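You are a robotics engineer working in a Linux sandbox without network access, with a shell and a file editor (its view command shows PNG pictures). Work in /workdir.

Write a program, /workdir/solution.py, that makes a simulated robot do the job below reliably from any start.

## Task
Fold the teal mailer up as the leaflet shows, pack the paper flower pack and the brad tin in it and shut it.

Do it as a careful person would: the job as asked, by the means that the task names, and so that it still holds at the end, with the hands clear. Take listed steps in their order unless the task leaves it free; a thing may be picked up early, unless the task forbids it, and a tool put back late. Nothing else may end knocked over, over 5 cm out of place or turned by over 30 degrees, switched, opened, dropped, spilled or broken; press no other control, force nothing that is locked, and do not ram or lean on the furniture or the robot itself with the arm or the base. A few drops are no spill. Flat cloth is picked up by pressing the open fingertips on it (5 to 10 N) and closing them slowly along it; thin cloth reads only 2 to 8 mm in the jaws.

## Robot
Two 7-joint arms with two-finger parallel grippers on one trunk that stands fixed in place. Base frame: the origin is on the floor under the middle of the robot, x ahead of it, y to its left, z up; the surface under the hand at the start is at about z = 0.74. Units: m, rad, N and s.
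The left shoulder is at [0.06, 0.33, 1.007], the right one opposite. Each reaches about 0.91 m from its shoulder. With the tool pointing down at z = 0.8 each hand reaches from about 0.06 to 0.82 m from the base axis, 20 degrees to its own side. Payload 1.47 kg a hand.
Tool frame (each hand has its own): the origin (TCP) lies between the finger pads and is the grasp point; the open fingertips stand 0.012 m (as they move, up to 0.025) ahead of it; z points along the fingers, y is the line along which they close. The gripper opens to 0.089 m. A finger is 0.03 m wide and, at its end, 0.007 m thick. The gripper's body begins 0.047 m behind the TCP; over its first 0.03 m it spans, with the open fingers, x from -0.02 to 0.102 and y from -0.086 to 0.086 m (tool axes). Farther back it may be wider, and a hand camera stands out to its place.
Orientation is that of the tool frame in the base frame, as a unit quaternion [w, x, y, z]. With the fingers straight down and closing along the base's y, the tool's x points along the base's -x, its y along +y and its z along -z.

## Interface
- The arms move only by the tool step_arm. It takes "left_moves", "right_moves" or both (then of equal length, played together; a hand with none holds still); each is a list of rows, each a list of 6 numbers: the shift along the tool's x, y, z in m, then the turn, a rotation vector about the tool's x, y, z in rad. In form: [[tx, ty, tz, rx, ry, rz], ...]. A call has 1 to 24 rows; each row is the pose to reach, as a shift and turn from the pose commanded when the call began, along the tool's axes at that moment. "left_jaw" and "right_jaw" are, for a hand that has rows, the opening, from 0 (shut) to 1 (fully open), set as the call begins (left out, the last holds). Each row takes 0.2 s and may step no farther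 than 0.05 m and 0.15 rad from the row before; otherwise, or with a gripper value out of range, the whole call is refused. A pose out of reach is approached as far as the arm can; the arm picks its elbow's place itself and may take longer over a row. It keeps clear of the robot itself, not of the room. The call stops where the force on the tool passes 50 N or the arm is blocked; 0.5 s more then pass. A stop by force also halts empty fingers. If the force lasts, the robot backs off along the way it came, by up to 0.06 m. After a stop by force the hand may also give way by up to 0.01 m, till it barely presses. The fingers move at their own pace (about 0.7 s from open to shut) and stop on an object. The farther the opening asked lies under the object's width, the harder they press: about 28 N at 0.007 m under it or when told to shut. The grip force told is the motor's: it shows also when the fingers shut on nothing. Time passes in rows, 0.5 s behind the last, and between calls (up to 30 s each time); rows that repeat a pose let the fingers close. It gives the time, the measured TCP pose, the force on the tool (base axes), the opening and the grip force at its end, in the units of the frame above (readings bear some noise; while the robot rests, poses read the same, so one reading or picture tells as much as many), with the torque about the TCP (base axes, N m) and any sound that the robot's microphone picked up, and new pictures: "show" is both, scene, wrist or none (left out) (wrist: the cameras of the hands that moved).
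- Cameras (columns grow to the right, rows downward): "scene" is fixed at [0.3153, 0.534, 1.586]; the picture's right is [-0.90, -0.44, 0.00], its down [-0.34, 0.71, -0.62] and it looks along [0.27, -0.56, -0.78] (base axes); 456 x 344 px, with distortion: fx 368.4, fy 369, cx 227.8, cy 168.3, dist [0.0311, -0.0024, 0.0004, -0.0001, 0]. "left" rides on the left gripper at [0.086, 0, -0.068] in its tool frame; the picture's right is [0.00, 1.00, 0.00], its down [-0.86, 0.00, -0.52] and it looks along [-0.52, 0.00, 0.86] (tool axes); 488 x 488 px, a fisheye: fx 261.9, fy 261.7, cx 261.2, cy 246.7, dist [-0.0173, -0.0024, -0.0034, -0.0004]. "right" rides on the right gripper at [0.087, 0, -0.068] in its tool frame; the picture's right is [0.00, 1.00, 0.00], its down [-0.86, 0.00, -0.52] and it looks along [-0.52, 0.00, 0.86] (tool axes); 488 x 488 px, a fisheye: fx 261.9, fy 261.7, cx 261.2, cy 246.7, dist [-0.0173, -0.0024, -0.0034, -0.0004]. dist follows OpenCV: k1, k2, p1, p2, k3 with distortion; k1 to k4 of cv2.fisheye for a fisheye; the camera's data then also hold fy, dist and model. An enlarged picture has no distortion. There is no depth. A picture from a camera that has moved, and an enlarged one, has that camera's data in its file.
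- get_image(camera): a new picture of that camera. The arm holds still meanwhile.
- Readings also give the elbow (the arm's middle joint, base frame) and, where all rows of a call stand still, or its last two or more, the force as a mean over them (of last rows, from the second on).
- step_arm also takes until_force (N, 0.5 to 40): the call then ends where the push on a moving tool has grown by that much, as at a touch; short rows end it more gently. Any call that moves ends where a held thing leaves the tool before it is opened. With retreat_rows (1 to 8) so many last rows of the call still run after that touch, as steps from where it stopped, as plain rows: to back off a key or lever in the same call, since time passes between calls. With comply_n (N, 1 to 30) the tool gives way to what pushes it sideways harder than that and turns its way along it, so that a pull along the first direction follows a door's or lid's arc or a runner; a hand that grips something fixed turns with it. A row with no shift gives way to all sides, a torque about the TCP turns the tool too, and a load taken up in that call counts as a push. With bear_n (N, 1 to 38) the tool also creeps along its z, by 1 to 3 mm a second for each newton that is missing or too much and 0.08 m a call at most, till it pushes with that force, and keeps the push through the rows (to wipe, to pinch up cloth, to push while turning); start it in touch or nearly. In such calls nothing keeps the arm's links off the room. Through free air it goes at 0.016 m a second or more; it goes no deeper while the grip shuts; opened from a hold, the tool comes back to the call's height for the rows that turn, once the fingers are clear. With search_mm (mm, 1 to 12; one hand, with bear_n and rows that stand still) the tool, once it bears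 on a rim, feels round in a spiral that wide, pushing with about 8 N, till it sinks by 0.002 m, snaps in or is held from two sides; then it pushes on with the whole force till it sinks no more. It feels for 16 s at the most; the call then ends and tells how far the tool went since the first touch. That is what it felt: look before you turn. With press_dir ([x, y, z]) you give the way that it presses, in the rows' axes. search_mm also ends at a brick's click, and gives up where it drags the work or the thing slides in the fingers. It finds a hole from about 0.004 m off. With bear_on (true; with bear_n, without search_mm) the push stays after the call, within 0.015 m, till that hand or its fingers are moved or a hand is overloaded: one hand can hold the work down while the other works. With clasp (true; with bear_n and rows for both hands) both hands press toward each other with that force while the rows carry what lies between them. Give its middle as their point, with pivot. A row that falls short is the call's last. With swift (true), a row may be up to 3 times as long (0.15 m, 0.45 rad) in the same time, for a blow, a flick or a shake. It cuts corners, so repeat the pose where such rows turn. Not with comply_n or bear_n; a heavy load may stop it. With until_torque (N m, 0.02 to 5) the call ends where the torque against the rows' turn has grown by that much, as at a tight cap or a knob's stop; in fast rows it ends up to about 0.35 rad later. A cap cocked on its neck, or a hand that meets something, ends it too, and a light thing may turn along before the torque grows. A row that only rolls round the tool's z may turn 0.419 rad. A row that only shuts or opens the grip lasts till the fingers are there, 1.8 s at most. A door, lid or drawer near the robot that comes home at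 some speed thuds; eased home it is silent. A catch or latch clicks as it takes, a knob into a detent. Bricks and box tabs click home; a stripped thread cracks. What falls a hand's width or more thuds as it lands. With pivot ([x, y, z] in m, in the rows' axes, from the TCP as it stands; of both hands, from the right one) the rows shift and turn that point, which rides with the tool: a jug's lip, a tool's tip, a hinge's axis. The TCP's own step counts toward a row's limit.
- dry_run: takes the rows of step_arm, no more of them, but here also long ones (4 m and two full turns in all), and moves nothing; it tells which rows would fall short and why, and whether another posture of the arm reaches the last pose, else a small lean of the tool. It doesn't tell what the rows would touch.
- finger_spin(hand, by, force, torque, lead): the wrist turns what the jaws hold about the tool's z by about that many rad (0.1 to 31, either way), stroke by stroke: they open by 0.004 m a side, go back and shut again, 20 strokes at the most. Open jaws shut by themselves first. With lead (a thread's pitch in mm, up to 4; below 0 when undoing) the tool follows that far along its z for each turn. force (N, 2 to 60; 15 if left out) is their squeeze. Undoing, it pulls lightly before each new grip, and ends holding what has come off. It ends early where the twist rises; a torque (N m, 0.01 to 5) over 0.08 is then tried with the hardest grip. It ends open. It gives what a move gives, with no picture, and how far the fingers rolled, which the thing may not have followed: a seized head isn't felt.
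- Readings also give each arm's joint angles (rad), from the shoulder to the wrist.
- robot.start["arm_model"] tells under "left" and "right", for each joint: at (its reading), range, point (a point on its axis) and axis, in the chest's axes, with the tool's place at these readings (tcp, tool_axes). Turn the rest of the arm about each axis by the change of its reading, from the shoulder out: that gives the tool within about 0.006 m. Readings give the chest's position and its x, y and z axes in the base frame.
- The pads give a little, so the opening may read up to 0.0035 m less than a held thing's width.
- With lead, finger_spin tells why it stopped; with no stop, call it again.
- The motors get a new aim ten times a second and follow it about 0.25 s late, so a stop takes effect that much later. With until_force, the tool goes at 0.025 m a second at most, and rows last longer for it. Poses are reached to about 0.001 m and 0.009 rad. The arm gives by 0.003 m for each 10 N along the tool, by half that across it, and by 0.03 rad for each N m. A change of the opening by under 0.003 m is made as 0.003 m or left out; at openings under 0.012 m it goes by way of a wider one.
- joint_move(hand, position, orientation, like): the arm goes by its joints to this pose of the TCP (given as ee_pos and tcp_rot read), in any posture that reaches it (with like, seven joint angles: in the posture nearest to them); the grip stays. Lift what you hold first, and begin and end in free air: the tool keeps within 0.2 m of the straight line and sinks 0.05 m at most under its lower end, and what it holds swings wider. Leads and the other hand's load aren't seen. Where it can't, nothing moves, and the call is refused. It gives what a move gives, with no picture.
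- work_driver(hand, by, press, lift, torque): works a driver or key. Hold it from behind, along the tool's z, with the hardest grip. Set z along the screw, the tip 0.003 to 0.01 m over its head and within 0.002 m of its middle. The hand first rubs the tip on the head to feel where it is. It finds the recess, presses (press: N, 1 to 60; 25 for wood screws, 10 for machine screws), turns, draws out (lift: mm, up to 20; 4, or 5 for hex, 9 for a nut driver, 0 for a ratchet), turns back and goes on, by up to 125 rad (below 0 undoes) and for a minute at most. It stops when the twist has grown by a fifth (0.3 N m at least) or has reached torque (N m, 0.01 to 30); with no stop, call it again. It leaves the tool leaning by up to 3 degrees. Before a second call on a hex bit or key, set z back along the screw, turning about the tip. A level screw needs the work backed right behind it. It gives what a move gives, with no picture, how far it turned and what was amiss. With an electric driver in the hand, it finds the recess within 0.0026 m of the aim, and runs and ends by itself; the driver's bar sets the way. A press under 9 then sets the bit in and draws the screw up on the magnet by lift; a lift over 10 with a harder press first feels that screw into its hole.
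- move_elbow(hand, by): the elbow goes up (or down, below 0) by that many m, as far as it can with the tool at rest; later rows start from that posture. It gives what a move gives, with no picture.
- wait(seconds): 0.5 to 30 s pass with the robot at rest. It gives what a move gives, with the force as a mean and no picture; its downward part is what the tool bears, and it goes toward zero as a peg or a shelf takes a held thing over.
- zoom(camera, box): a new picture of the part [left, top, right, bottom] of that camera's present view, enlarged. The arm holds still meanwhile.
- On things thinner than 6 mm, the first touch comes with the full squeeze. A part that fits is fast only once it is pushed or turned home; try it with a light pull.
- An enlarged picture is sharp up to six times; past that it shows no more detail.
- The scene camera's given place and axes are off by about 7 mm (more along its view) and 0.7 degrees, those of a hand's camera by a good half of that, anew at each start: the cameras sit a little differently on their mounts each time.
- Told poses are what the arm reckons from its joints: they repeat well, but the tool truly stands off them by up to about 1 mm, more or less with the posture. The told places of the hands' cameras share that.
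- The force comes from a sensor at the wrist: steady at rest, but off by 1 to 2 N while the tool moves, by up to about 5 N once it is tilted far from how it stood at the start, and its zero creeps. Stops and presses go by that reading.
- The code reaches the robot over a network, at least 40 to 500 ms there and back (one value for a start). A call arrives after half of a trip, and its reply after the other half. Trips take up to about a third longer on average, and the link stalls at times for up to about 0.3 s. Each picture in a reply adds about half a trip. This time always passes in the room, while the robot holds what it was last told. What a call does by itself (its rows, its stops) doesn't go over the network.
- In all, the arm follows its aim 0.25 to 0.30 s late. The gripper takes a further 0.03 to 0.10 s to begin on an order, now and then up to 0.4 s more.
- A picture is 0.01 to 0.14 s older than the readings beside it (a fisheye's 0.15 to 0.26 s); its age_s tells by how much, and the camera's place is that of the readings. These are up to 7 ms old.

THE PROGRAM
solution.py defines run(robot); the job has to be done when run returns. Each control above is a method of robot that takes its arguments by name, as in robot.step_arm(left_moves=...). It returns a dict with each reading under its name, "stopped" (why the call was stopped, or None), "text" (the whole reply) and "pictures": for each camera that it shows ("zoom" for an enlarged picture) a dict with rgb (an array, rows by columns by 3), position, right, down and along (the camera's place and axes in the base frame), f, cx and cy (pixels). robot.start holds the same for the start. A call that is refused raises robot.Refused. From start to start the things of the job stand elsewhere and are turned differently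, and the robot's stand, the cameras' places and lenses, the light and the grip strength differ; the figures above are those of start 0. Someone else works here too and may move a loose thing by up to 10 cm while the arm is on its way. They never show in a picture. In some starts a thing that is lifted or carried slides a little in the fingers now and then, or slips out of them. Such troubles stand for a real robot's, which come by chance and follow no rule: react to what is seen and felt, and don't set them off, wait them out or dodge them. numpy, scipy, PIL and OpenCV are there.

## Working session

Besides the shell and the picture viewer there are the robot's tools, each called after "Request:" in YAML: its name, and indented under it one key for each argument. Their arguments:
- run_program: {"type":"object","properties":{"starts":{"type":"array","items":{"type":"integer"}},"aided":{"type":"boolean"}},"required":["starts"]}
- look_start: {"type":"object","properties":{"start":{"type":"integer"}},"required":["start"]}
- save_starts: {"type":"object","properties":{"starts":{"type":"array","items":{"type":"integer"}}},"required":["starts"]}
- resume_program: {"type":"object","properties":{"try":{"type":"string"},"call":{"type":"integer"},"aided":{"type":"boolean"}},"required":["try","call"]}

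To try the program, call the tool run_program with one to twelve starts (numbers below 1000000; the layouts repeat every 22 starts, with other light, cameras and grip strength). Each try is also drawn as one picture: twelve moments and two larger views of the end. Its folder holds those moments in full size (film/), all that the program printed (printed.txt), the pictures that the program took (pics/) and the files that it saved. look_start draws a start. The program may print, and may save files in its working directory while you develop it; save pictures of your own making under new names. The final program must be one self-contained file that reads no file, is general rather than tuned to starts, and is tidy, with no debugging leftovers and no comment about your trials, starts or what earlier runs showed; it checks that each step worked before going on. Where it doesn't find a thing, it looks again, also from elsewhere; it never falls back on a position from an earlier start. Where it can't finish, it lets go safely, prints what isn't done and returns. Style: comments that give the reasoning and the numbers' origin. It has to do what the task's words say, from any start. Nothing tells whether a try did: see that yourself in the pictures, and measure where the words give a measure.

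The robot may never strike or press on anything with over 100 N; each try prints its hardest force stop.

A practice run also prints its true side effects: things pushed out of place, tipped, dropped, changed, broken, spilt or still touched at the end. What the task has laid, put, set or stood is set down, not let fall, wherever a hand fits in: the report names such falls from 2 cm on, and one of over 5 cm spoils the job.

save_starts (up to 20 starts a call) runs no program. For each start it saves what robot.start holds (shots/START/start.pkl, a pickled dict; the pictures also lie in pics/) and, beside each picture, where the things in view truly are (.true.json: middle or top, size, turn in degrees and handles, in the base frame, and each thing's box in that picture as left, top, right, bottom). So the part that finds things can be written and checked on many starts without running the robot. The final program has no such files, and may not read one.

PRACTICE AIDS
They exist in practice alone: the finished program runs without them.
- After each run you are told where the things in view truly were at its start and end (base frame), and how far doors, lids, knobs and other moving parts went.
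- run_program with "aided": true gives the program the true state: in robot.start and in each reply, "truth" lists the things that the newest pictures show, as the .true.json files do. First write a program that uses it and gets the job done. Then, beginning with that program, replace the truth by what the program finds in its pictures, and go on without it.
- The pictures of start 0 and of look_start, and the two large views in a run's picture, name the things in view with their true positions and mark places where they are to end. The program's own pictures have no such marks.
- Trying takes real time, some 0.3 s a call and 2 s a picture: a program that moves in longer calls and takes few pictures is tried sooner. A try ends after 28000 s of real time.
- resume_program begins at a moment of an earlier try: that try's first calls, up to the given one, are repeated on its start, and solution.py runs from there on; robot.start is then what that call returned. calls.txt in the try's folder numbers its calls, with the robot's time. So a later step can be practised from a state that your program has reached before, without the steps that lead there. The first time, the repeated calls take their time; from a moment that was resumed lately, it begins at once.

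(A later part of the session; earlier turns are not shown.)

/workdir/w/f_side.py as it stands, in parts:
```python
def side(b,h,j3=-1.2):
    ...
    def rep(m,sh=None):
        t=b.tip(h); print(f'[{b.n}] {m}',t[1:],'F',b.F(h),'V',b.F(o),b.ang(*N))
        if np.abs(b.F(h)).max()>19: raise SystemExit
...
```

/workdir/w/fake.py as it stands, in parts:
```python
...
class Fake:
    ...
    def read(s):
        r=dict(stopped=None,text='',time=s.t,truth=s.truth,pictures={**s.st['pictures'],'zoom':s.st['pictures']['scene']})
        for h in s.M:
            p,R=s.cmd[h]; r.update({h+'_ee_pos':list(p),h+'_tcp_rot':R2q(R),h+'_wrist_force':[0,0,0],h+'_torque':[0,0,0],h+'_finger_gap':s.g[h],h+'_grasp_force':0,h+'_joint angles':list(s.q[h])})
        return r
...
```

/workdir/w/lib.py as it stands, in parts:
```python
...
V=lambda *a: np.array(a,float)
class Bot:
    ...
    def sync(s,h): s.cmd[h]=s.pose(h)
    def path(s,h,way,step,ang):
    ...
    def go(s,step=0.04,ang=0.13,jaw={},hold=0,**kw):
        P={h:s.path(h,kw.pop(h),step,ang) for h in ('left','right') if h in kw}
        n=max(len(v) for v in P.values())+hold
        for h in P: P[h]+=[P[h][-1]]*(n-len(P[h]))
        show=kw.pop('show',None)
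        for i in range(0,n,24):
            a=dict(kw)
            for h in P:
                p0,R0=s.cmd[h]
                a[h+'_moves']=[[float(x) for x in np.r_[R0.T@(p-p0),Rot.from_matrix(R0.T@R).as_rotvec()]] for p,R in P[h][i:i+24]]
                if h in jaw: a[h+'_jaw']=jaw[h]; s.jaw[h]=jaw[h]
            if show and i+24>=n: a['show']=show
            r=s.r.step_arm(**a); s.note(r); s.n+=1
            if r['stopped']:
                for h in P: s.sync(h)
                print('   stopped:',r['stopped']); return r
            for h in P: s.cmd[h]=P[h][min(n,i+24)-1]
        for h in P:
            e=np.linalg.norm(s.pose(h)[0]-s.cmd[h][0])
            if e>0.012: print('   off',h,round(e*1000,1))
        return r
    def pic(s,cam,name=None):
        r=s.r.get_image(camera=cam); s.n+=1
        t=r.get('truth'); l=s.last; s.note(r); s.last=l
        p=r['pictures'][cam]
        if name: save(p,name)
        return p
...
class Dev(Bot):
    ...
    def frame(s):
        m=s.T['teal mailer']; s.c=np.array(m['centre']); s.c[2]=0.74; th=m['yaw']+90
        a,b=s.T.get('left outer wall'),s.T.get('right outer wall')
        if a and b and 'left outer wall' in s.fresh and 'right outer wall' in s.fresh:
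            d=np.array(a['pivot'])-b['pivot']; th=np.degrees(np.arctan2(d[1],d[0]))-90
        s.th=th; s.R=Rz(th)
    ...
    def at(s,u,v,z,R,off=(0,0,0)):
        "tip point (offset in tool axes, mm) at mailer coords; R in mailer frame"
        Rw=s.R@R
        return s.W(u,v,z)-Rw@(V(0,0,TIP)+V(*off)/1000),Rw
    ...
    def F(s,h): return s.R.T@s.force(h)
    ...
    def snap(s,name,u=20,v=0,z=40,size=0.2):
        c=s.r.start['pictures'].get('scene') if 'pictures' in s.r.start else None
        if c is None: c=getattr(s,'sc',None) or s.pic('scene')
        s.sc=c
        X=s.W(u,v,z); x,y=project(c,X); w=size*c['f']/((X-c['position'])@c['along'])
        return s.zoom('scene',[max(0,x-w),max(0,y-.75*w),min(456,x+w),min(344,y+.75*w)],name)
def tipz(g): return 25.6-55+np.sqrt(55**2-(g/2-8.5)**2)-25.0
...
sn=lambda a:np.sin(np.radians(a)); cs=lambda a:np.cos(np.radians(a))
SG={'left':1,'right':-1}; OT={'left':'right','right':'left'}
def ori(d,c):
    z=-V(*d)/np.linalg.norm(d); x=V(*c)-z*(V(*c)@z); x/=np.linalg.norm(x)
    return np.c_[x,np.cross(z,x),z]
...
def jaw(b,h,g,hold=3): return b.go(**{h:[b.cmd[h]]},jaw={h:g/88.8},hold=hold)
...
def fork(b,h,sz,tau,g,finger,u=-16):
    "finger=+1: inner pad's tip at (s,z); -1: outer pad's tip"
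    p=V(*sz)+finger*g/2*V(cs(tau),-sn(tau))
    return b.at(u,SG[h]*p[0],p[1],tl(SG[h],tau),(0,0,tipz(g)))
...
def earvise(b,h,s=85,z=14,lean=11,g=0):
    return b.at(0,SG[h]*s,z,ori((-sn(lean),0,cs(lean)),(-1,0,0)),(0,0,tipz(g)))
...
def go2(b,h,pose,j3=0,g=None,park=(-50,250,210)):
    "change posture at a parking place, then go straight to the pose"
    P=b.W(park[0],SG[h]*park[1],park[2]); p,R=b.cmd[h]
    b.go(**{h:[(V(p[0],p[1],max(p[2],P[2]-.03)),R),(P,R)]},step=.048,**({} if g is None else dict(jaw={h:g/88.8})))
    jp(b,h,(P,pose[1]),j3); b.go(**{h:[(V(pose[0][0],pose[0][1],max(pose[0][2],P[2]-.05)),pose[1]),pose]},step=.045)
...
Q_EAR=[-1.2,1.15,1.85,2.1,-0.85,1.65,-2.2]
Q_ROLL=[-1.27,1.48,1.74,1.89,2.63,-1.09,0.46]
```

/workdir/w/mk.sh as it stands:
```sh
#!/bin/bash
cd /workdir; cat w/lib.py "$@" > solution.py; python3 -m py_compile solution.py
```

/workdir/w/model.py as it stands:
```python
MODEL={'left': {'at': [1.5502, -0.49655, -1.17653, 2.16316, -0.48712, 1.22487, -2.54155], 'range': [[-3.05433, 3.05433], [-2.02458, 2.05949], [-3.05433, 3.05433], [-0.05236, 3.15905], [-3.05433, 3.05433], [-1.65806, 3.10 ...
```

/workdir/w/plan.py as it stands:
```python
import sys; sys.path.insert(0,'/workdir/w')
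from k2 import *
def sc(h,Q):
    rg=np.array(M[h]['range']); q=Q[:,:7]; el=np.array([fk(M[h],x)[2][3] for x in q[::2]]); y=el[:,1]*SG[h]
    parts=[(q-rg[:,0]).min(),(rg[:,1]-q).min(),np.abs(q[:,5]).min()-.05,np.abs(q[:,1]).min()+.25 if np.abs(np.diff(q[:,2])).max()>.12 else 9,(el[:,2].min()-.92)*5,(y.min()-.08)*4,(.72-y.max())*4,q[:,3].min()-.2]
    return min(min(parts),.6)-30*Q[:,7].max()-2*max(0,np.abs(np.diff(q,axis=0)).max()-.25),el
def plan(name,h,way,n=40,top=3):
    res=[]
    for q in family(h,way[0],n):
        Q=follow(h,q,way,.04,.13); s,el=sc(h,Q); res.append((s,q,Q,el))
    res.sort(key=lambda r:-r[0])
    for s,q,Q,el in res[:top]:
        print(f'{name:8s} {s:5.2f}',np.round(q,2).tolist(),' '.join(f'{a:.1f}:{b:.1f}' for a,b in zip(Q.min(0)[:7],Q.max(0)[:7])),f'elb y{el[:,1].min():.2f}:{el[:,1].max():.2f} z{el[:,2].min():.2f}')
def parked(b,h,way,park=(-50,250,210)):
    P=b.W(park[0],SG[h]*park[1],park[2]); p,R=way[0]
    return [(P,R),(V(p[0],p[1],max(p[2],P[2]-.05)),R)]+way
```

Request:
resume_program:
  try: "037_start13"
  call: 177
  aided: true

```text
start 13: the program ran to its end; ended at 318 s after 2 calls; force stops 0; side effects: mailer right side is still touched; mailer right inner is still touched; mailer left inner is still touched; picture: runs/038_start13/film.png
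truly, at the start (base frame, m): teal mailer middle [0.536, -0.007, 0.741], turned -84.0 degrees; paper flower pack middle [0.558, 0.322, 0.749], turned 82.0 degrees; teal mailer inside top [0.54, -0.007, 0.743], turned -84.0 degrees; brad tin middle [0.56, -0.358, 0.749], turned 81.0 degrees; teal mailer left inner wall middle [0.516, 0.178, 0.741], turned to 0.0 degrees (shut 90.0, open 0.0); teal mailer left wall top middle [0.519, 0.145, 0.741], turned to 0.0 degrees (shut 90.0, open 0.0); teal mailer right inner wall middle [0.556, -0.192, 0.741], turned to 0.0 degrees (shut 90.0, open 0.0); teal mailer right wall top middle [0.552, -0.159, 0.741], turned to 0.0 degrees (shut 90.0, open 0.0); teal mailer left outer wall middle [0.523, 0.111, 0.741], turned to -0.0 degrees (shut 90.0, open 0.0); teal mailer right front ear middle [0.465, -0.124, 0.741], turned to -0.0 degrees (shut 90.0, open 0.0); teal mailer left front ear middle [0.442, 0.092, 0.741], turned to -0.0 degrees (shut 90.0, open 0.0); teal mailer right outer wall middle [0.549, -0.125, 0.741], turned to -0.0 degrees (shut 90.0, open 0.0); teal mailer left back ear middle [0.606, 0.11, 0.741], turned to 0.0 degrees (shut 90.0, open 0.0); teal mailer right back ear middle [0.63, -0.106, 0.741], turned to 0.0 degrees (shut 90.0, open 0.0); teal mailer front wall middle [0.453, -0.016, 0.741], turned to 0.0 degrees (shut 90.0, open 0.0); teal mailer left lid wing middle [0.691, 0.11, 0.741], turned to 0.0 degrees (shut 90.0, open 0.0)
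truly, at the end (base frame, m): teal mailer middle [0.496, 0.003, 0.742], turned -90.0 degrees; paper flower pack middle [0.558, 0.322, 0.749], turned 82.0 degrees; teal mailer inside top [0.5, 0.003, 0.743], turned -90.0 degrees; brad tin middle [0.56, -0.358, 0.749], turned 81.0 degrees; teal mailer right front ear middle [0.466, -0.082, 0.771], turned to 89.5 degrees (shut 90.0, open 0.0); teal mailer right inner wall middle [0.496, -0.079, 0.773], turned to 96.0 degrees (shut 90.0, open 0.0); teal mailer right outer wall middle [0.496, -0.085, 0.772], turned to 89.7 degrees (shut 90.0, open 0.0); teal mailer left wall top middle [0.497, 0.087, 0.802], turned to 99.3 degrees (shut 90.0, open 0.0); teal mailer right wall top middle [0.496, -0.082, 0.803], turned to 84.5 degrees (shut 90.0, open 0.0); teal mailer left inner wall middle [0.496, 0.056, 0.79], turned to 12.3 degrees (shut 90.0, open 0.0); teal mailer left front ear middle [0.466, 0.088, 0.771], turned to 90.1 degrees (shut 90.0, open 0.0); teal mailer left outer wall middle [0.497, 0.091, 0.772], turned to 90.4 degrees (shut 90.0, open 0.0); teal mailer right back ear middle [0.527, -0.082, 0.771], turned to 89.5 degrees (shut 90.0, open 0.0); teal mailer left back ear middle [0.528, 0.088, 0.771], turned to 90.0 degrees (shut 90.0, open 0.0); teal mailer left lid wing middle [0.555, 0.102, 0.855], turned to -0.6 degrees (shut 90.0, open 0.0); teal mailer front wall middle [0.442, 0.003, 0.772], turned to 89.2 degrees (shut 90.0, open 0.0)
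truly, parts that move: teal mailer left inner wall turns from 90 (shut) to 0 (open) degrees: 0 at the start, 0 to 12.3 on the way, 12.3 at the end; teal mailer left wall top turns from 90 (shut) to 0 (open) degrees: 0 at the start, 0 to 99.3 on the way, 99.3 at the end; teal mailer right inner wall turns from 90 (shut) to 0 (open) degrees: 0 at the start, 0 to 96.2 on the way, 96 at the end; teal mailer right wall top turns from 90 (shut) to 0 (open) degrees: 0 at the start, 0 to 84.5 on the way, 84.5 at the end; teal mailer left outer wall turns from 90 (shut) to 0 (open) degrees: -0 at the start, -0 to 90.4 on the way, 90.4 at the end; teal mailer right front ear turns from 90 (shut) to 0 (open) degrees: -0 at the start, -0 to 89.5 on the way, 89.5 at the end; teal mailer left front ear turns from 90 (shut) to 0 (open) degrees: -0 at the start, -0 to 90.1 on the way, 90.1 at the end; teal mailer right outer wall turns from 90 (shut) to 0 (open) degrees: -0 at the start, -0 to 90.3 on the way, 89.7 at the end
[-0.57, 1.06, 1.34, 1.8, 2.36, -0.81, 0.92] [0.18, 0.87, 0.6, 1.47, 2.6, -0.97, 0.93] [0.3081, 0.4289, 1.139] [0.302, -0.2539, 1.1642]
left hand would fall short: row 2, 3, 4 (row 2: the arm would meet the other arm; short by 0.006 m and 0.087 rad; no clear posture reaches the last pose from here; it does with the tool turned by [-0.262, 0.0, 0.0] rad about the base axes)
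   off left 37.2
time: 318.2
left_ee_pos: [0.4791, 0.084, 0.8089]
left_tcp_rot: [-0.002, 0.0, 0.986, -0.164]
left_wrist_force: [-0.5, 0.4, 2.9]
left_torque: [-0.11, 0.0, -0.01]
left_finger_gap: 0.036
left_grasp_force: 0.3
left_joint angles: [-0.368, 1.0, 1.218, 1.712, 2.311, -0.906, 1.04]
left_elbow: [0.3169, 0.376, 1.15]
left hand out of reach, approached as far as the arm can: row 4 (row 4: the arm would meet the other arm; short by 0.006 m and 0.087 rad)
right_ee_pos: [0.479, -0.0823, 0.7786]
right_tcp_rot: [-0.001, 0.002, 1.0, 0.0]
right_wrist_force: [0.7, 0.7, 0.5]
right_torque: [0.05, 0.22, -0.06]
right_
[-0.37, 1.0, 1.22, 1.71, 2.31, -0.91, 1.04]
```

```bash
cd /workdir
python3 - <<'E'
s=open('w/lib.py').read()
s=s.replace("""            for h in P: s.cmd[h]=P[h][min(n,i+24)-1]
""","""            for h in P: s.cmd[h]=P[h][min(n,i+24)-1]
            for l in r['text'].split('\\n'):
                if 'out of reach' in l: print('   SHORT',l[:220]); s.sync(l.split()[0])
""")
open('w/lib.py','w').write(s)
E
cat > w/e19.py <<'E'
def run(robot):
    b=Dev(robot); b.M=MODEL; b.pic('right'); b.frame(); print(b.c.tolist(),b.th)
    h='right'
    go2(b,h,earvise(b,h,85,100),Q_EAR,30); b.go(right=[earvise(b,h,85,50),earvise(b,h)],step=.015); jaw(b,h,0,1); b.rep('vise','back wall')
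    side(b,'left',Q_ROLL)
    jaw(b,h,26,1); b.go(right=[earvise(b,h,85,90),earvise(b,h,200,150)],left=[fork(b,'left',(85,90),0,0,0),fork(b,'left',(200,150),0,0,0)],step=.015)
    b.snap('c',20,0,60); b.pic('right','d'); b.rep('end')
E
sh w/mk.sh w/model.py w/f_side.py w/e19.py
```

```text
(no output)
```

Request:
resume_program:
  try: "036_start13"
  call: 163
  aided: true

```text
start 13: the program ran to its end; ended at 352 s after 31 calls; force stops 0; side effects: none; picture: runs/039_start13/film.png
truly, at the start (base frame, m): teal mailer middle [0.536, -0.007, 0.741], turned -84.0 degrees; paper flower pack middle [0.558, 0.322, 0.749], turned 82.0 degrees; teal mailer inside top [0.54, -0.007, 0.743], turned -84.0 degrees; brad tin middle [0.56, -0.358, 0.749], turned 81.0 degrees; teal mailer left inner wall middle [0.516, 0.178, 0.741], turned to 0.0 degrees (shut 90.0, open 0.0); teal mailer left wall top middle [0.519, 0.145, 0.741], turned to 0.0 degrees (shut 90.0, open 0.0); teal mailer right inner wall middle [0.556, -0.192, 0.741], turned to 0.0 degrees (shut 90.0, open 0.0); teal mailer right wall top middle [0.552, -0.159, 0.741], turned to 0.0 degrees (shut 90.0, open 0.0); teal mailer left outer wall middle [0.523, 0.111, 0.741], turned to -0.0 degrees (shut 90.0, open 0.0); teal mailer right front ear middle [0.465, -0.124, 0.741], turned to -0.0 degrees (shut 90.0, open 0.0); teal mailer left front ear middle [0.442, 0.092, 0.741], turned to -0.0 degrees (shut 90.0, open 0.0); teal mailer right outer wall middle [0.549, -0.125, 0.741], turned to -0.0 degrees (shut 90.0, open 0.0); teal mailer left back ear middle [0.606, 0.11, 0.741], turned to 0.0 degrees (shut 90.0, open 0.0); teal mailer right back ear middle [0.63, -0.106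, 0.741], turned to 0.0 degrees (shut 90.0, open 0.0); teal mailer front wall middle [0.453, -0.016, 0.741], turned to 0.0 degrees (shut 90.0, open 0.0); teal mailer left lid wing middle [0.691, 0.11, 0.741], turned to 0.0 degrees (shut 90.0, open 0.0)
truly, at the end (base frame, m): teal mailer middle [0.496, 0.004, 0.741], turned -90.0 degrees; paper flower pack middle [0.558, 0.322, 0.749], turned 82.0 degrees; teal mailer inside top [0.5, 0.004, 0.743], turned -90.0 degrees; brad tin middle [0.56, -0.358, 0.749], turned 81.0 degrees; teal mailer right lid wing middle [0.551, -0.096, 0.855], turned to 0.0 degrees (shut 90.0, open 0.0); teal mailer left lid wing middle [0.552, 0.103, 0.855], turned to -0.6 degrees (shut 90.0, open 0.0); teal mailer right wall top middle [0.496, -0.081, 0.803], turned to 84.4 degrees (shut 90.0, open 0.0); teal mailer left wall top middle [0.496, 0.089, 0.803], turned to 81.5 degrees (shut 90.0, open 0.0); teal mailer right outer wall middle [0.496, -0.085, 0.772], turned to 89.6 degrees (shut 90.0, open 0.0); teal mailer left outer wall middle [0.496, 0.092, 0.772], turned to 89.6 degrees (shut 90.0, open 0.0); teal mailer right inner wall middle [0.496, -0.078, 0.773], turned to 95.5 degrees (shut 90.0, open 0.0); teal mailer right front ear middle [0.465, -0.081, 0.771], turned to 89.5 degrees (shut 90.0, open 0.0); teal mailer left inner wall middle [0.496, 0.085, 0.774], turned to 97.8 degrees (shut 90.0, open 0.0); teal mailer right back ear middle [0.526, -0.081, 0.771], turned to 89.5 degrees (shut 90.0, open 0.0); teal mailer left back ear middle [0.526, 0.089, 0.771], turned to 89.5 degrees (shut 90.0, open 0.0); teal mailer tuck flap middle [0.553, 0.004, 0.933], turned to 0.1 degrees (shut 90.0, open 0.0)
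truly, parts that move: teal mailer left inner wall turns from 90 (shut) to 0 (open) degrees: 0 at the start, 0 to 108.2 on the way, 97.8 at the end; teal mailer left wall top turns from 90 (shut) to 0 (open) degrees: 0 at the start, 0 to 99.4 on the way, 81.5 at the end; teal mailer right inner wall turns from 90 (shut) to 0 (open) degrees: 0 at the start, 0 to 96.2 on the way, 95.5 at the end; teal mailer right wall top turns from 90 (shut) to 0 (open) degrees: 0 at the start, 0 to 84.6 on the way, 84.4 at the end; teal mailer left outer wall turns from 90 (shut) to 0 (open) degrees: -0 at the start, -0 to 90.3 on the way, 89.6 at the end; teal mailer right front ear turns from 90 (shut) to 0 (open) degrees: -0 at the start, -0 to 89.5 on the way, 89.5 at the end; teal mailer left front ear turns from 90 (shut) to 0 (open) degrees: -0 at the start, -0 to 90.1 on the way, 89.5 at the end; teal mailer right outer wall turns from 90 (shut) to 0 (open) degrees: -0 at the start, -0 to 90.3 on the way, 89.6 at the end
[0.495, 0.003, 0.74] 0.0
[6] vise: L[ -0.1 149.9 129.3] F[ 0.3  0.2 -0.1] R[ -0.4 -85.   13.9] F[ 0.4 -0.1  0.5] BW=88 | M [1. 1. 2.] 0 t0
[11] rolled [246.9  38.3] F [ 0.   0.1 -0.1] V [0.6 0.1 0.3] LOW=0 LWT=0 LIW=0 LBE=90? LFE=90 BW=88 FW=89 | M [ 1. -2. 25.] 0 t15
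[13] 50 [174.4  65. ] F [ 0.1  1.  -0.9] V [ 0.6 -0.6  0.5] LOW=43 LWT=7 LIW=6 LBE=90 LFE=90 BW=88 FW=89 | M [1. 1. 4.] 0 t1
[15] 90 [108.4  99. ] F [ 0.4  0.9 -0.3] V [ 0.2 -0.8  0.5] LOW=84 LWT=6 LIW=5 LBE=90 LFE=90 BW=88? FW=89 | M [1. 1. 3.] 0 t1
[16] b90 [74.4 62.2] F [ 0.6 -0.3  2.7] V [0.2 0.2 0.3] LOW=90 LWT=66 LIW=11 LBE=90 LFE=90 BW=88? FW=89 | M [0. 1. 2.] 0 t0
[17] deep [72.5 11.2] F [0.2 0.4 2.6] V [0.5 0.  0.6] LOW=90 LWT=99 LIW=52 LBE=90 LFE=90 BW=88 FW=89 | M [1. 1. 2.] 0 t0
[21] 0.0092 [85.7 12.6] F [2.  0.1 4.5] V [ 0.6 -1.8  0.9] LOW=90 LWT=72 LIW=108 LBE=90 LFE=90 BW=88 FW=89 | M [1. 0. 2.] 0 t0
   TEXT 24 ['heard: click, click']
[25] pressed [82.4 63.7] F [-1.1  0.4  7.8] V [ 0.4 -0.5  0.3] LOW=90 LWT=82 LIW=98 LBE=90 LFE=90 BW=88? FW=89 | M [1. 1. 1.] 0 t0
[27] up [85.6 82.5] F [ 0.1  0.1 -0.1] V [ 0.6 -0.6  0.2] LOW=90 LWT=82 LIW=98 LBE=90 LFE=90 BW=88? FW=89 | M [1. 1. 2.] 0 t0
   TEXT 30 ['2.61 times; it has an f, cx and cy of its own']
[31] end: L[-15.7 201.2 150.8] F[ 0.   0.3 -0.1] R[  -0.5 -199.4  150.6] F[0.4 0.1 0.3] RWT=84 RIW=96 ROW=90 RBE=90 FW=89? BW=88? LFE=90 LBE=90 LWT=82 LIW=98 LOW=90 RFE=90 | M [1. 1. 1.] 0 t0
```

```bash
cd /workdir
cat w/ortho.py; cat w/geo.py | head -40; ls runs/00[3-9]*/ runs/01[0-2]*/ | head -80
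```

```text
import sys; sys.path.insert(0,'w')
from lib import *
d='runs/004_start13/'
c=V(.536,-.007,.74);R=Rz(6.3)
S=3
us,vs=np.meshgrid(np.arange(300,-130,-1/S),np.arange(240,-240,-1/S),indexing='ij')
X=c+np.stack([us,vs,us*0+3],-1)@R.T/1000
out=None
for n in ['top']+[f'z{i}' for i in range(10)]:
    p=pickle.load(open(d+n+'.pkl','rb')); m=project(p,X).astype(np.float32)
    im=cv2.remap(p['rgb'],m[...,0],m[...,1],cv2.INTER_LINEAR)
    ok=(m>2).all(-1)&(m[...,0]<p['rgb'].shape[1]-3)&(m[...,1]<p['rgb'].shape[0]-3)
    if out is None: out=im
    out[ok]=im[ok]
for u in range(-120,300,20): cv2.putText(out,str(u),(0,int((300-u)*S)+4),0,.4,(255,0,0)); out[int((300-u)*S),::6]=(255,0,0)
for v in range(-220,240,20): cv2.putText(out,str(v),(int((240-v)*S)-10,12),0,.4,(255,0,0)); out[::6,int((240-v)*S)]=(255,0,0)
Image.fromarray(out).save('w/b.png')
import json,numpy as np,collections
A=collections.defaultdict(lambda:collections.defaultdict(list))
for s in range(22):
    T={}
    for c in ('scene','left','right'):
        for t in json.load(open(f'shots/{s}/pics/000_{c}.true.json'))['things']: T[t['name']]=t
    if 'teal mailer right wall top' not in T or 'teal mailer left wall top' not in T: continue
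    m=T['teal mailer'];c=np.array(m['centre'])
    d=np.array(T['teal mailer left wall top']['centre'])-np.array(T['teal mailer right wall top']['centre'])
    th=np.arctan2(d[1],d[0])-np.pi/2
    R=np.array([[np.cos(th),-np.sin(th),0],[np.sin(th),np.cos(th),0],[0,0,1]])
    for n,t in T.items():
        if 'pivot' in t:
            for k in ('centre','pivot'): A[n][k].append(R.T@(np.array(t[k])-c))
            A[n]['axis'].append(R.T@np.array(t['axis'])/1000)
            for h in t.get('handles',[]): A[n]['h'].append(R.T@(np.array(h)-c))
            A[n]['so'].append(np.array(t['shut_open'])/1000)
np.set_printoptions(precision=1,suppress=True)
for n in sorted(A): print(n[12:].ljust(18),len(A[n]['centre']),*[f"{k}{np.mean(v,0)*1000}" for k,v in A[n].items()], np.std(A[n]['pivot'],0).max().round(4))
runs/003_start7/:
calls.txt
film
film.png
pics
printed.txt
solution.py
z0.png
z1.png
z10.png
z2.png
z3.png
z4.png
z5.png
z6.png
z7.png
z8.png
z9.png

runs/004_start13/:
calls.txt
film
film.png
g0.pkl
g0.png
g1.pkl
g1.png
g2.pkl
g2.png
pics
printed.txt
s.pkl
s.png
solution.py
top.pkl
top.png
z0.pkl
z0.png
z1.pkl
z1.png
z2.pkl
z2.png
z3.pkl
z3.png
z4.pkl
z4.png
z5.pkl
z5.png
z6.pkl
z6.png
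z7.pkl
z7.png
z8.pkl
z8.png
z9.pkl
z9.png

runs/005_start13/:
calls.txt
film
film.png
p40.pkl
p40.png
p50.pkl
p50.png
p60.pkl
p60.png
p70.pkl
p70.png
p90.pkl
p90.png
pics
printed.txt
q40.pkl
q40.png
q50.pkl
q50.png
q60.pkl
q60.png
q70.pkl
```

```bash
cd /workdir; python3 w/ortho.py; python3 w/geo.py | cut -c1-170
```

```text
back wall          12 centre[83.9  0.1  0. ] pivot[53.4 -0.   0. ] axis[ 0. -1.  0.] so[90.  0.] 0.0003
front wall         15 centre[-83.9   0.1   0. ] pivot[-53.6  -0.    0. ] axis[-0.  1.  0.] so[90.  0.] 0.0004
left back ear      8 centre[ 82.4 108.6   0. ] pivot[84.7 84.9  0. ] axis[1. 0. 0.] h[ 78.8 126.4   0. ] so[90.  0.] 0.0005
left front ear     14 centre[-82.8 108.3   0. ] pivot[-84.8  85.    0. ] axis[1. 0. 0.] h[-78.8 126.4   0. ] so[90.  0.] 0.0004
left inner wall    12 centre[  0.1 186.1   0. ] pivot[ -0.1 156.1   0. ] axis[1. 0. 0.] h[ -0.1 208.4   0. ] so[90.  0.] 0.0004
left lid wing      3 centre[166.8  99.3   0. ] pivot[164.7  76.9   0. ] axis[1. 0. 0.] h[177.4 120.8   0. ] so[90.  0.] 0.0004
left outer wall    14 centre[ -0.1 119.    0. ] pivot[-0.  88.3  0. ] axis[1. 0. 0.] so[90.  0.] 0.0004
left wall top      15 centre[ -0.1 152.9   0. ] pivot[ -0.2 149.2   0. ] axis[1. 0. 0.] so[90.  0.] 0.0004
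lid                4 centre[166.1  -0.4   0. ] pivot[114.1  -0.4   0. ] axis[ 0. -1.  0.] so[90.  0.] 0.0004
right back ear     13 centre[  82.5 -108.5    0. ] pivot[ 84.6 -84.9   0. ] axis[-1. -0.  0.] h[  78.6 -126.5    0. ] so[90.  0.] 0.0004
right front ear    15 centre[ -82.8 -108.5    0. ] pivot[-84.9 -85.    0. ] axis[-1. -0.  0.] h[ -78.9 -126.3    0. ] so[90.  0.] 0.0003
right inner wall   15 centre[  -0.1 -186.1    0. ] pivot[  -0.2 -156.     0. ] axis[-1. -0.  0.] h[  -0.  -208.3    0. ] so[90.  0.] 0.0003
right lid wing     7 centre[166.6 -99.4   0. ] pivot[164.8 -77.    0. ] axis[-1. -0.  0.] h[ 177.2 -121.1    0. ] so[90.  0.] 0.0007
right outer wall   15 centre[   0.  -118.9    0. ] pivot[ -0.1 -88.3   0. ] axis[-1. -0.  0.] so[90.  0.] 0.0004
right wall top     15 centre[  -0.1 -152.7    0. ] pivot[  -0.1 -149.3    0. ] axis[-1. -0.  0.] so[90.  0.] 0.0005
```

View /workdir/w/b.png

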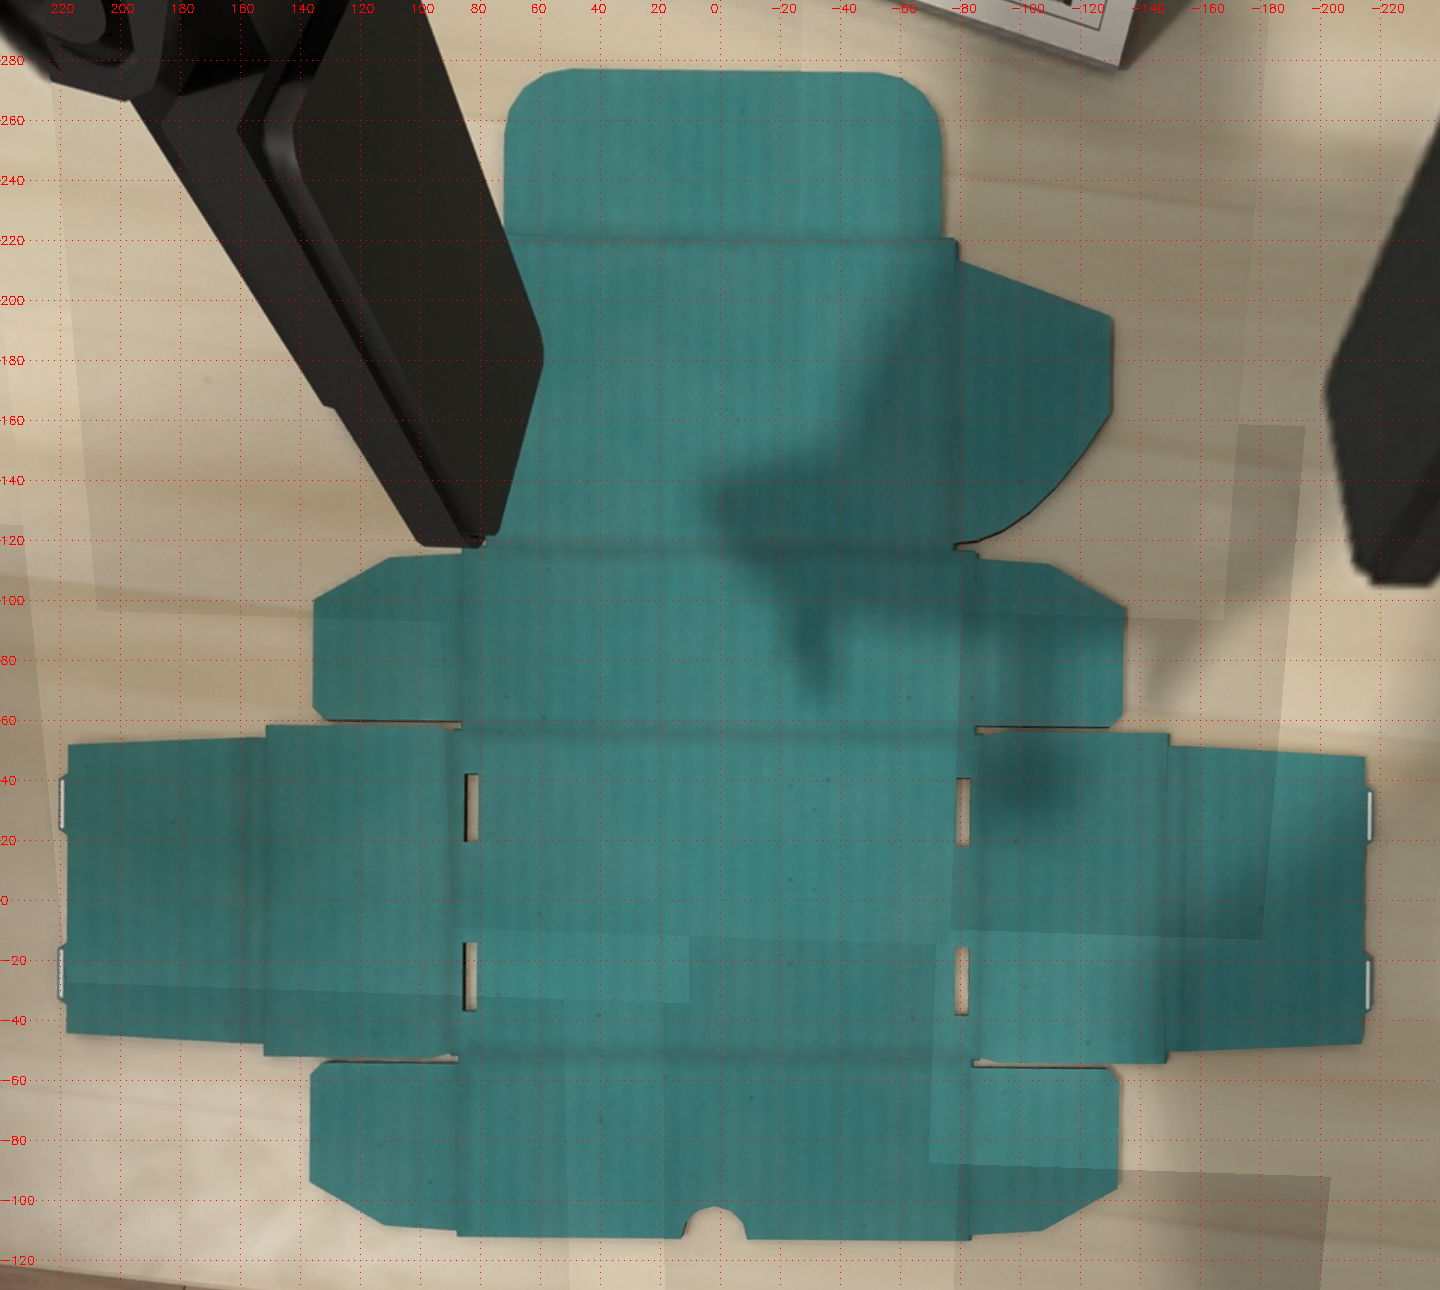

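```bash
cd /workdir
cat >> w/lib.py <<'E'

HINGE=V(55.5,0,62.1)
def lidaxes(lam): return V(-sn(lam),0,cs(lam)),V(-cs(lam),0,-sn(lam))
def wingpose(b,h,w,lam=-2,back=0,l=68,d=30,psi=30):
    e,n=lidaxes(lam); y=V(0,SG[h],0); D=cs(w)*y+sn(w)*n; k=cs(psi)*e+sn(psi)*D
    return b.at(*(HINGE+l*e+77*y+d*D+back*k),ori(k,sn(psi)*e-cs(psi)*D))
def flappose(b,h,phi,lam=-2,back=0,r=24,v=35,psi=30,cam=1):
    e,n=lidaxes(lam); y=V(0,SG[h],0); f=cs(phi)*e+sn(phi)*n; k=cs(psi)*f+sn(psi)*y
    return b.at(*(HINGE+104*e+v*y+r*f+back*k),ori(k,cam*(cs(psi)*y-sn(psi)*f)))
def vgrip(b,h,lam,phi,G=50,back=0,cam=1,v=0):
    e,n=lidaxes(lam); f=cs(phi)*e+sn(phi)*n; k=(e-f)/np.linalg.norm(e-f)
    depth=G/2*np.tan(np.radians(phi/2))-1.4/cs(phi/2)
    return b.at(*(HINGE+104*e+V(0,SG[h]*v,0)+(back-depth)*k),ori(k,(0,cam*SG[h],0)),(0,0,tipz(G)))
def backstop(b,h,u=56,z=30,tau=35,lean=20,cam=1):
    return b.at(u,0,z,ori((np.tan(np.radians(lean)),SG[h]*np.tan(np.radians(tau)),1),(cam,0,0)),(-15*cam,0,0))
E
cat > w/k5.py <<'E'
import sys; sys.path.insert(0,'/workdir/w')
from plan import *
b=F(float(sys.argv[1]))
h='right'
way=[wingpose(b,h,0,back=70),wingpose(b,h,0)]+[wingpose(b,h,w) for w in (23,46,70,92)]+[wingpose(b,h,92,l) for l in (15,30,48)]+[wingpose(b,h,92,48,back=45)]
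plan('wing',h,parked(b,h,way))
for cam in (1,-1):
    way=[flappose(b,h,0,back=60,cam=cam)]+[flappose(b,h,p,cam=cam) for p in (0,25,50,75,100,50)]+[flappose(b,h,50,back=50,cam=cam)]
    plan(f'flap{cam}',h,parked(b,h,way),top=2)
    way=[vgrip(b,h,45,50,back=40,cam=cam)]+[vgrip(b,h,l,p,cam=cam) for l,p in ((45,50),(45,80),(45,112),(68,110))]
    plan(f'vgrip{cam}',h,parked(b,h,way),top=2)
    plan(f'stop{cam}',h,parked(b,h,[backstop(b,h,80,120,cam=cam),backstop(b,h,cam=cam)]),top=2)
E
time python3 w/k5.py .495 & python3 w/k5.py .57 > /tmp/o57; wait; echo; cat /tmp/o57
```

```text
wing      0.26 [1.72, -1.73, -1.15, 2.29, -1.05, 1.59, -0.61] 1.7:2.8 -1.7:-1.0 -1.9:-1.1 1.9:2.8 -2.6:-1.1 1.2:2.0 -0.6:2.5 elb y-0.61:-0.38 z0.98
wing      0.26 [-1.4, 1.77, 2.01, 2.28, -1.08, 1.63, -0.6] -1.4:-0.4 1.0:1.8 1.2:2.0 1.9:2.8 -2.6:-1.1 1.2:2.1 -0.6:2.4 elb y-0.61:-0.39 z0.97
wing      0.12 [-1.57, 1.36, 1.89, 2.33, -0.81, 1.3, -0.8] -1.6:-0.1 0.2:1.4 1.0:1.9 1.9:2.7 -2.3:-0.8 0.6:1.7 -0.8:2.8 elb y-0.61:-0.30 z1.08
flap1    -0.22 [2.24, -1.64, -1.03, 1.95, 1.99, -1.64, -0.4] 2.2:3.0 -1.6:-1.4 -2.1:-1.0 0.9:2.6 -0.5:2.0 -1.7:-1.2 -0.6:0.2 elb y-0.53:-0.32 z0.99
flap1    -0.26 [2.12, -1.36, -1.22, 1.91, 2.21, -1.4, -0.58] 2.1:3.0 -1.4:-0.8 -2.2:-1.2 0.9:2.6 -0.4:2.2 -1.7:-0.7 -0.7:0.7 elb y-0.55:-0.32 z1.07
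vgrip1    0.09 [1.5, 0.23, -1.42, 2.0, 0.24, 1.47, 1.55] 1.2:2.1 0.2:0.7 -1.4:-0.9 1.4:2.4 0.2:0.7 0.2:1.7 1.6:1.9 elb y-0.26:-0.12 z1.20
vgrip1    0.05 [-1.59, -0.44, 1.59, 1.99, 0.41, 1.53, 1.39] -1.9:-1.0 -0.9:-0.4 1.6:2.1 1.4:2.3 0.4:1.0 0.3:1.7 1.4:1.8 elb y-0.20:-0.11 z1.19
stop1     0.60 [-0.15, 0.03, 0.04, 2.12, 0.55, 1.43, -0.4] -0.2:0.2 0.0:0.8 0.0:0.2 1.4:2.1 0.5:0.6 1.0:1.4 -0.4:0.0 elb y-0.34:-0.28 z1.18
stop1     0.60 [-0.4, 0.03, 0.29, 2.12, 0.54, 1.43, -0.4] -0.4:0.0 0.0:0.8 0.3:0.4 1.4:2.1 0.4:0.6 0.9:1.4 -0.4:0.1 elb y-0.34:-0.30 z1.18
flap-1   -0.61 [1.32, 1.3, -2.01, 2.24, 1.37, 2.18, -2.47] 1.3:2.5 1.3:2.3 -2.0:-1.1 1.7:2.6 1.4:3.7 0.5:2.2 -2.8:-1.9 elb y-0.14:-0.03 z0.83
flap-1   -0.71 [1.6, -1.45, -1.24, 2.32, -0.87, 1.36, -0.75] 1.6:2.3 -1.4:-0.9 -2.0:-1.2 1.8:2.6 -3.7:-0.9 0.5:1.4 -0.7:0.5 elb y-0.62:-0.50 z1.06
vgrip-1   0.60 [-1.03, 1.32, 1.9, 1.91, -0.91, 1.97, -0.51] -1.0:-0.2 1.1:1.3 1.5:1.9 1.3:2.3 -1.8:-0.9 1.3:2.0 -0.5:0.3 elb y-0.54:-0.34 z1.09
vgrip-1   0.49 [-1.16, 0.88, 1.71, 1.96, -0.63, 1.67, -0.78] -1.2:-0.2 0.5:1.0 1.2:1.7 1.4:2.3 -1.5:-0.6 0.8:1.7 -0.8:0.3 elb y-0.51:-0.33 z1.16
stop-1    0.40 [1.75, -1.43, -1.31, 2.1, -0.68, 1.53, -2.46] 1.7:2.7 -1.5:-1.4 -1.7:-1.3 1.4:2.1 -0.9:-0.7 1.1:1.5 -2.5:-2.4 elb y-0.61:-0.42 z1.01
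stop-1    0.36 [1.66, -1.09, -1.42, 2.13, -0.41, 1.36, -2.7] 1.7:2.7 -1.3:-1.1 -1.9:-1.4 1.4:2.1 -0.6:-0.4 1.0:1.4 -2.7:-2.6 elb y-0.58:-0.41 z1.07

wing      0.35 [-1.26, 1.6, 1.93, 2.03, -1.05, 1.54, -0.72] -1.3:-0.5 1.0:1.6 1.2:1.9 1.6:2.6 -2.7:-1.1 1.1:1.8 -0.7:2.4 elb y-0.59:-0.40 z1.02
wing      0.17 [-1.37, 1.25, 1.77, 2.07, -0.77, 1.27, -0.89] -1.4:-0.1 0.3:1.3 0.8:1.8 1.6:2.6 -2.4:-0.8 0.6:1.5 -0.9:2.7 elb y-0.59:-0.31 z1.10
wing      0.05 [2.0, -1.85, -1.06, 2.01, -1.23, 1.77, -0.63] 2.0:2.5 -1.8:-1.4 -1.9:-1.1 1.6:2.7 -3.0:-1.2 1.4:1.9 -0.7:2.0 elb y-0.57:-0.46 z0.95
flap1    -0.16 [-1.47, 0.57, 1.59, 2.12, -0.06, 1.0, 1.72] -1.5:0.3 0.1:1.0 0.2:1.6 1.5:2.4 -0.7:-0.0 -1.6:1.1 1.3:2.4 elb y-0.48:-0.25 z1.16
flap1    -0.27 [-0.38, 0.05, 0.33, 2.09, 0.56, 1.13, 1.25] -0.9:-0.0 0.0:1.4 0.3:1.6 1.5:2.4 -0.5:1.0 -1.4:1.1 0.6:1.7 elb y-0.43:-0.32 z1.06
vgrip1   -0.03 [0.81, 0.38, -0.78, 1.68, 0.27, 1.54, 1.53] 0.7:1.6 0.4:0.9 -0.9:-0.6 0.8:2.2 0.3:0.6 0.2:1.8 1.5:2.2 elb y-0.25:-0.13 z1.15
vgrip1   -0.04 [1.02, 0.51, -1.09, 1.67, 0.42, 1.59, 1.41] 0.8:1.8 0.5:1.0 -1.1:-0.8 0.8:2.1 0.4:0.8 0.3:1.9 1.4:1.9 elb y-0.21:-0.10 z1.14
stop1     0.43 [-0.86, 0.38, 0.88, 1.84, 0.31, 1.38, -0.17] -0.9:-0.0 0.4:1.2 0.7:0.9 0.8:1.8 0.0:0.3 1.1:1.4 -0.2:0.3 elb y-0.41:-0.30 z1.09
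stop1     0.42 [-0.5, 0.29, 0.45, 1.83, 0.45, 1.43, -0.28] -0.5:0.1 0.3:1.1 0.5:0.5 0.8:1.8 0.2:0.4 1.1:1.4 -0.3:0.2 elb y-0.37:-0.29 z1.10
flap-1   -0.19 [2.53, -0.06, -2.57, 2.09, 0.55, 1.13, -1.88] 2.2:3.0 -1.2:-0.1 -2.6:-1.6 1.5:2.5 -0.4:0.5 -1.5:1.1 -2.3:-1.3 elb y-0.39:-0.33 z1.11
flap-1   -0.24 [-1.47, 0.63, 1.6, 2.12, -0.12, 1.0, -1.37] -1.5:0.3 0.1:1.0 0.2:1.6 1.5:2.4 -0.7:-0.1 -1.6:1.1 -1.8:-0.7 elb y-0.49:-0.25 z1.17
vgrip-1   0.58 [-0.86, 1.2, 1.74, 1.61, -0.92, 1.95, -0.69] -0.9:0.0 1.0:1.3 1.4:1.7 0.8:2.1 -1.8:-0.9 1.2:1.9 -0.7:0.2 elb y-0.50:-0.26 z1.09
vgrip-1   0.50 [-0.88, 0.84, 1.46, 1.65, -0.63, 1.71, -0.9] -0.9:0.1 0.6:1.1 1.0:1.5 0.8:2.1 -1.5:-0.6 0.8:1.8 -0.9:0.2 elb y-0.47:-0.26 z1.12
stop-1    0.24 [-1.17, 1.44, 1.79, 1.79, -0.73, 1.61, -2.51] -1.2:-0.1 1.4:1.6 1.5:1.8 0.7:1.8 -0.9:-0.7 1.3:1.6 -2.6:-2.5 elb y-0.58:-0.32 z1.00
stop-1    0.16 [-1.22, 1.07, 1.58, 1.83, -0.41, 1.41, -2.75] -1.2:-0.1 1.1:1.4 1.2:1.6 0.8:1.8 -0.5:-0.4 1.2:1.5 -2.7:-2.7 elb y-0.55:-0.32 z1.04
real	0m8.066s
user	0m7.932s
sys	0m0.028s
```

```bash
cd /workdir; cat > w/k5.py <<'E'
import sys; sys.path.insert(0,'/workdir/w')
from plan import *
b=F(float(sys.argv[1]))
h='right'
for psi in (50,70):
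  for cam in (1,-1):
    K=dict(cam=cam,psi=psi,v=50,r=28)
    way=[flappose(b,h,0,back=50,**K)]+[flappose(b,h,p,**K) for p in (0,25,50,75,100,50)]+[flappose(b,h,50,back=50,**K)]
    plan(f'flap{psi},{cam}',h,parked(b,h,way),top=2)
E
time python3 w/k5.py .495 & python3 w/k5.py .54 > /tmp/o57; wait; echo; cat /tmp/o57
```

```text
flap50,1  0.47 [-0.66, -0.09, 0.41, 2.34, 0.9, 1.34, 0.91] -0.7:-0.4 -0.2:0.4 0.4:0.8 2.0:2.6 0.9:2.5 0.6:1.3 -1.7:1.3 elb y-0.36:-0.31 z1.26
flap50,1  0.45 [-0.32, -0.09, 0.08, 2.35, 0.87, 1.32, 0.92] -0.3:-0.0 -0.2:0.3 0.1:0.4 2.0:2.6 0.9:2.5 0.6:1.4 -1.6:1.2 elb y-0.33:-0.31 z1.27
flap50,-1 -0.04 [1.92, -1.09, -1.6, 1.85, 2.88, -1.05, 1.87] 1.9:2.7 -1.1:-0.7 -2.0:-1.4 1.2:2.5 2.3:2.9 -1.1:1.0 1.1:2.1 elb y-0.56:-0.41 z1.12
flap50,-1 -0.06 [1.24, -0.58, -1.35, 2.4, 0.36, 0.99, -1.82] 1.2:2.3 -1.7:-0.5 -2.1:-1.3 2.0:2.7 -0.7:0.5 -0.8:1.0 -3.0:-1.6 elb y-0.55:-0.43 z0.93
flap70,1  0.60 [0.07, 0.1, -0.45, 2.32, 1.08, 1.59, 0.69] 0.1:0.3 0.1:0.4 -0.4:-0.2 2.0:2.4 1.1:2.0 1.2:1.6 -1.4:0.9 elb y-0.35:-0.30 z1.26
flap70,1  0.60 [-0.27, 0.09, -0.11, 2.32, 1.06, 1.56, 0.7] -0.3:-0.0 0.1:0.4 -0.1:0.2 2.0:2.4 1.1:2.0 1.1:1.6 -1.4:0.9 elb y-0.36:-0.32 z1.26
flap70,-1  0.24 [-0.59, 0.62, 0.24, 1.95, -2.18, -1.39, 0.63] -0.7:-0.2 0.6:1.1 0.2:0.7 1.5:2.2 -2.2:-1.4 -1.4:-0.9 -1.8:1.0 elb y-0.45:-0.37 z1.11
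flap70,-1  0.19 [2.39, -0.66, -2.7, 1.93, -2.26, -1.32, 0.71] 2.1:2.8 -1.6:-0.7 -2.7:-2.1 1.4:2.2 -2.3:-1.8 -1.3:-0.5 -1.6:1.0 elb y-0.55:-0.39 z0.98

flap50,1  0.45 [0.13, 0.05, -0.35, 2.19, 0.89, 1.32, 0.94] 0.1:0.4 -0.0:0.4 -0.3:-0.1 1.8:2.5 0.9:2.5 0.7:1.5 -1.5:1.2 elb y-0.34:-0.28 z1.26
flap50,1  0.44 [-0.27, 0.05, 0.06, 2.19, 0.88, 1.31, 0.95] -0.3:-0.0 -0.0:0.4 0.1:0.4 1.8:2.5 0.9:2.5 0.6:1.4 -1.6:1.3 elb y-0.34:-0.31 z1.26
flap50,-1  0.02 [1.5, -0.61, -1.56, 2.25, 0.31, 0.99, -1.77] 1.5:2.4 -1.7:-0.6 -2.1:-1.5 1.8:2.6 -0.8:0.3 -0.8:1.0 -2.8:-1.5 elb y-0.54:-0.44 z0.96
flap50,-1  0.01 [1.52, -0.9, -1.51, 2.26, -0.03, 0.95, -1.51] 1.5:2.4 -1.3:-0.9 -2.2:-1.5 1.8:2.6 -0.9:0.0 -1.0:0.9 -2.4:-1.3 elb y-0.56:-0.47 z1.05
flap70,1  0.60 [0.06, 0.23, -0.42, 2.16, 1.14, 1.62, 0.72] 0.1:0.3 0.2:0.5 -0.4:-0.2 1.8:2.3 1.1:2.0 1.2:1.6 -1.3:0.9 elb y-0.34:-0.29 z1.24
flap70,1  0.60 [-0.23, 0.21, -0.11, 2.17, 1.1, 1.56, 0.74] -0.2:0.0 0.2:0.5 -0.1:0.1 1.8:2.2 1.1:2.0 1.1:1.6 -1.3:0.9 elb y-0.36:-0.32 z1.24
flap70,-1  0.22 [-0.68, 0.78, 0.45, 1.71, -2.29, -1.34, 0.83] -0.9:-0.2 0.8:1.6 0.4:1.1 1.1:1.9 -2.3:-2.0 -1.3:-0.5 -1.2:1.2 elb y-0.53:-0.36 z0.96
flap70,-1  0.05 [-0.19, 0.72, -0.2, 1.76, -1.97, -1.6, 0.62] -0.2:0.1 0.7:1.0 -0.2:0.1 1.1:2.0 -2.0:-1.2 -1.6:-1.2 -1.5:1.1 elb y-0.38:-0.31 z1.11
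real	0m4.820s
user	0m4.681s
sys	0m0.032s
```

```bash
cd /workdir; cat >> w/lib.py <<'E'
Q_WING=[-1.4,1.77,2.01,2.28,-1.08,1.63,-0.6]
Q_FLAP=[-0.27,0.09,-0.1,2.32,1.05,1.5,0.75]
Q_V=[-1.03,1.32,1.9,1.91,-0.91,1.97,-0.51]
Q_STOP=[-0.15,0.03,0.04,2.12,0.55,1.43,-0.4]
E
cat > w/f_lid.py <<'E'
LN=['lid','tuck flap','left lid wing','right lid wing','back wall']
def wings(b):
    K=dict(cam=1,psi=65,v=50,r=28)
    go2(b,'left',wingpose(b,'left',0,back=60),Q_WING,30); b.go(left=[wingpose(b,'left',0)],step=.015); jaw(b,'left',0,1); b.rep('wing',*LN)
    h='right'
    go2(b,h,flappose(b,h,0,back=50,**K),Q_FLAP,30); b.go(right=[flappose(b,h,0,**K)],step=.015); jaw(b,h,0,1); b.pic(h,'a'); b.rep('flap',*LN)
    b.go(right=[flappose(b,h,p,**K) for p in np.linspace(0,100,15)]); b.rep('100',*LN)
    b.go(right=[flappose(b,h,p,**K) for p in np.linspace(100,52,8)]); jaw(b,h,24,1)
    b.go(right=[flappose(b,h,52,back=60,**K)],step=.02); b.rep('creased',*LN)
    go2(b,h,wingpose(b,h,0,back=60),Q_WING,30); b.go(right=[wingpose(b,h,0)],step=.015); jaw(b,h,0,1); b.pic(h,'b'); b.rep('wings',*LN)
    both=lambda A,**k: b.go(left=[wingpose(b,'left',*a) for a in A],right=[wingpose(b,'right',*a) for a in A],**k)
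    both([(w,) for w in np.linspace(0,92,16)]); b.pic(h,'c'); b.rep('92',*LN)
    both([(92,l) for l in np.linspace(-2,25,6)]); b.rep('25',*LN)
    both([(92,l) for l in np.linspace(25,48,6)]); b.pic(h,'d'); b.rep('48',*LN)
    both([(92,48)]*2,jaw={'left':12/88.8,'right':12/88.8}); b.rep('open',*LN)
    both([(92,48,55)],step=.01); b.pic(h,'e'); b.rep('out',*LN); b.snap('f',0,0,80,.15)
E
cat > w/e21.py <<'E'
def run(robot):
    b=Dev(robot); b.M=MODEL; b.pic('right'); b.frame(); print(b.c.tolist(),b.th)
    wings(b)
E
sh w/mk.sh w/model.py w/f_lid.py w/e21.py
```

```text
(no output)
```

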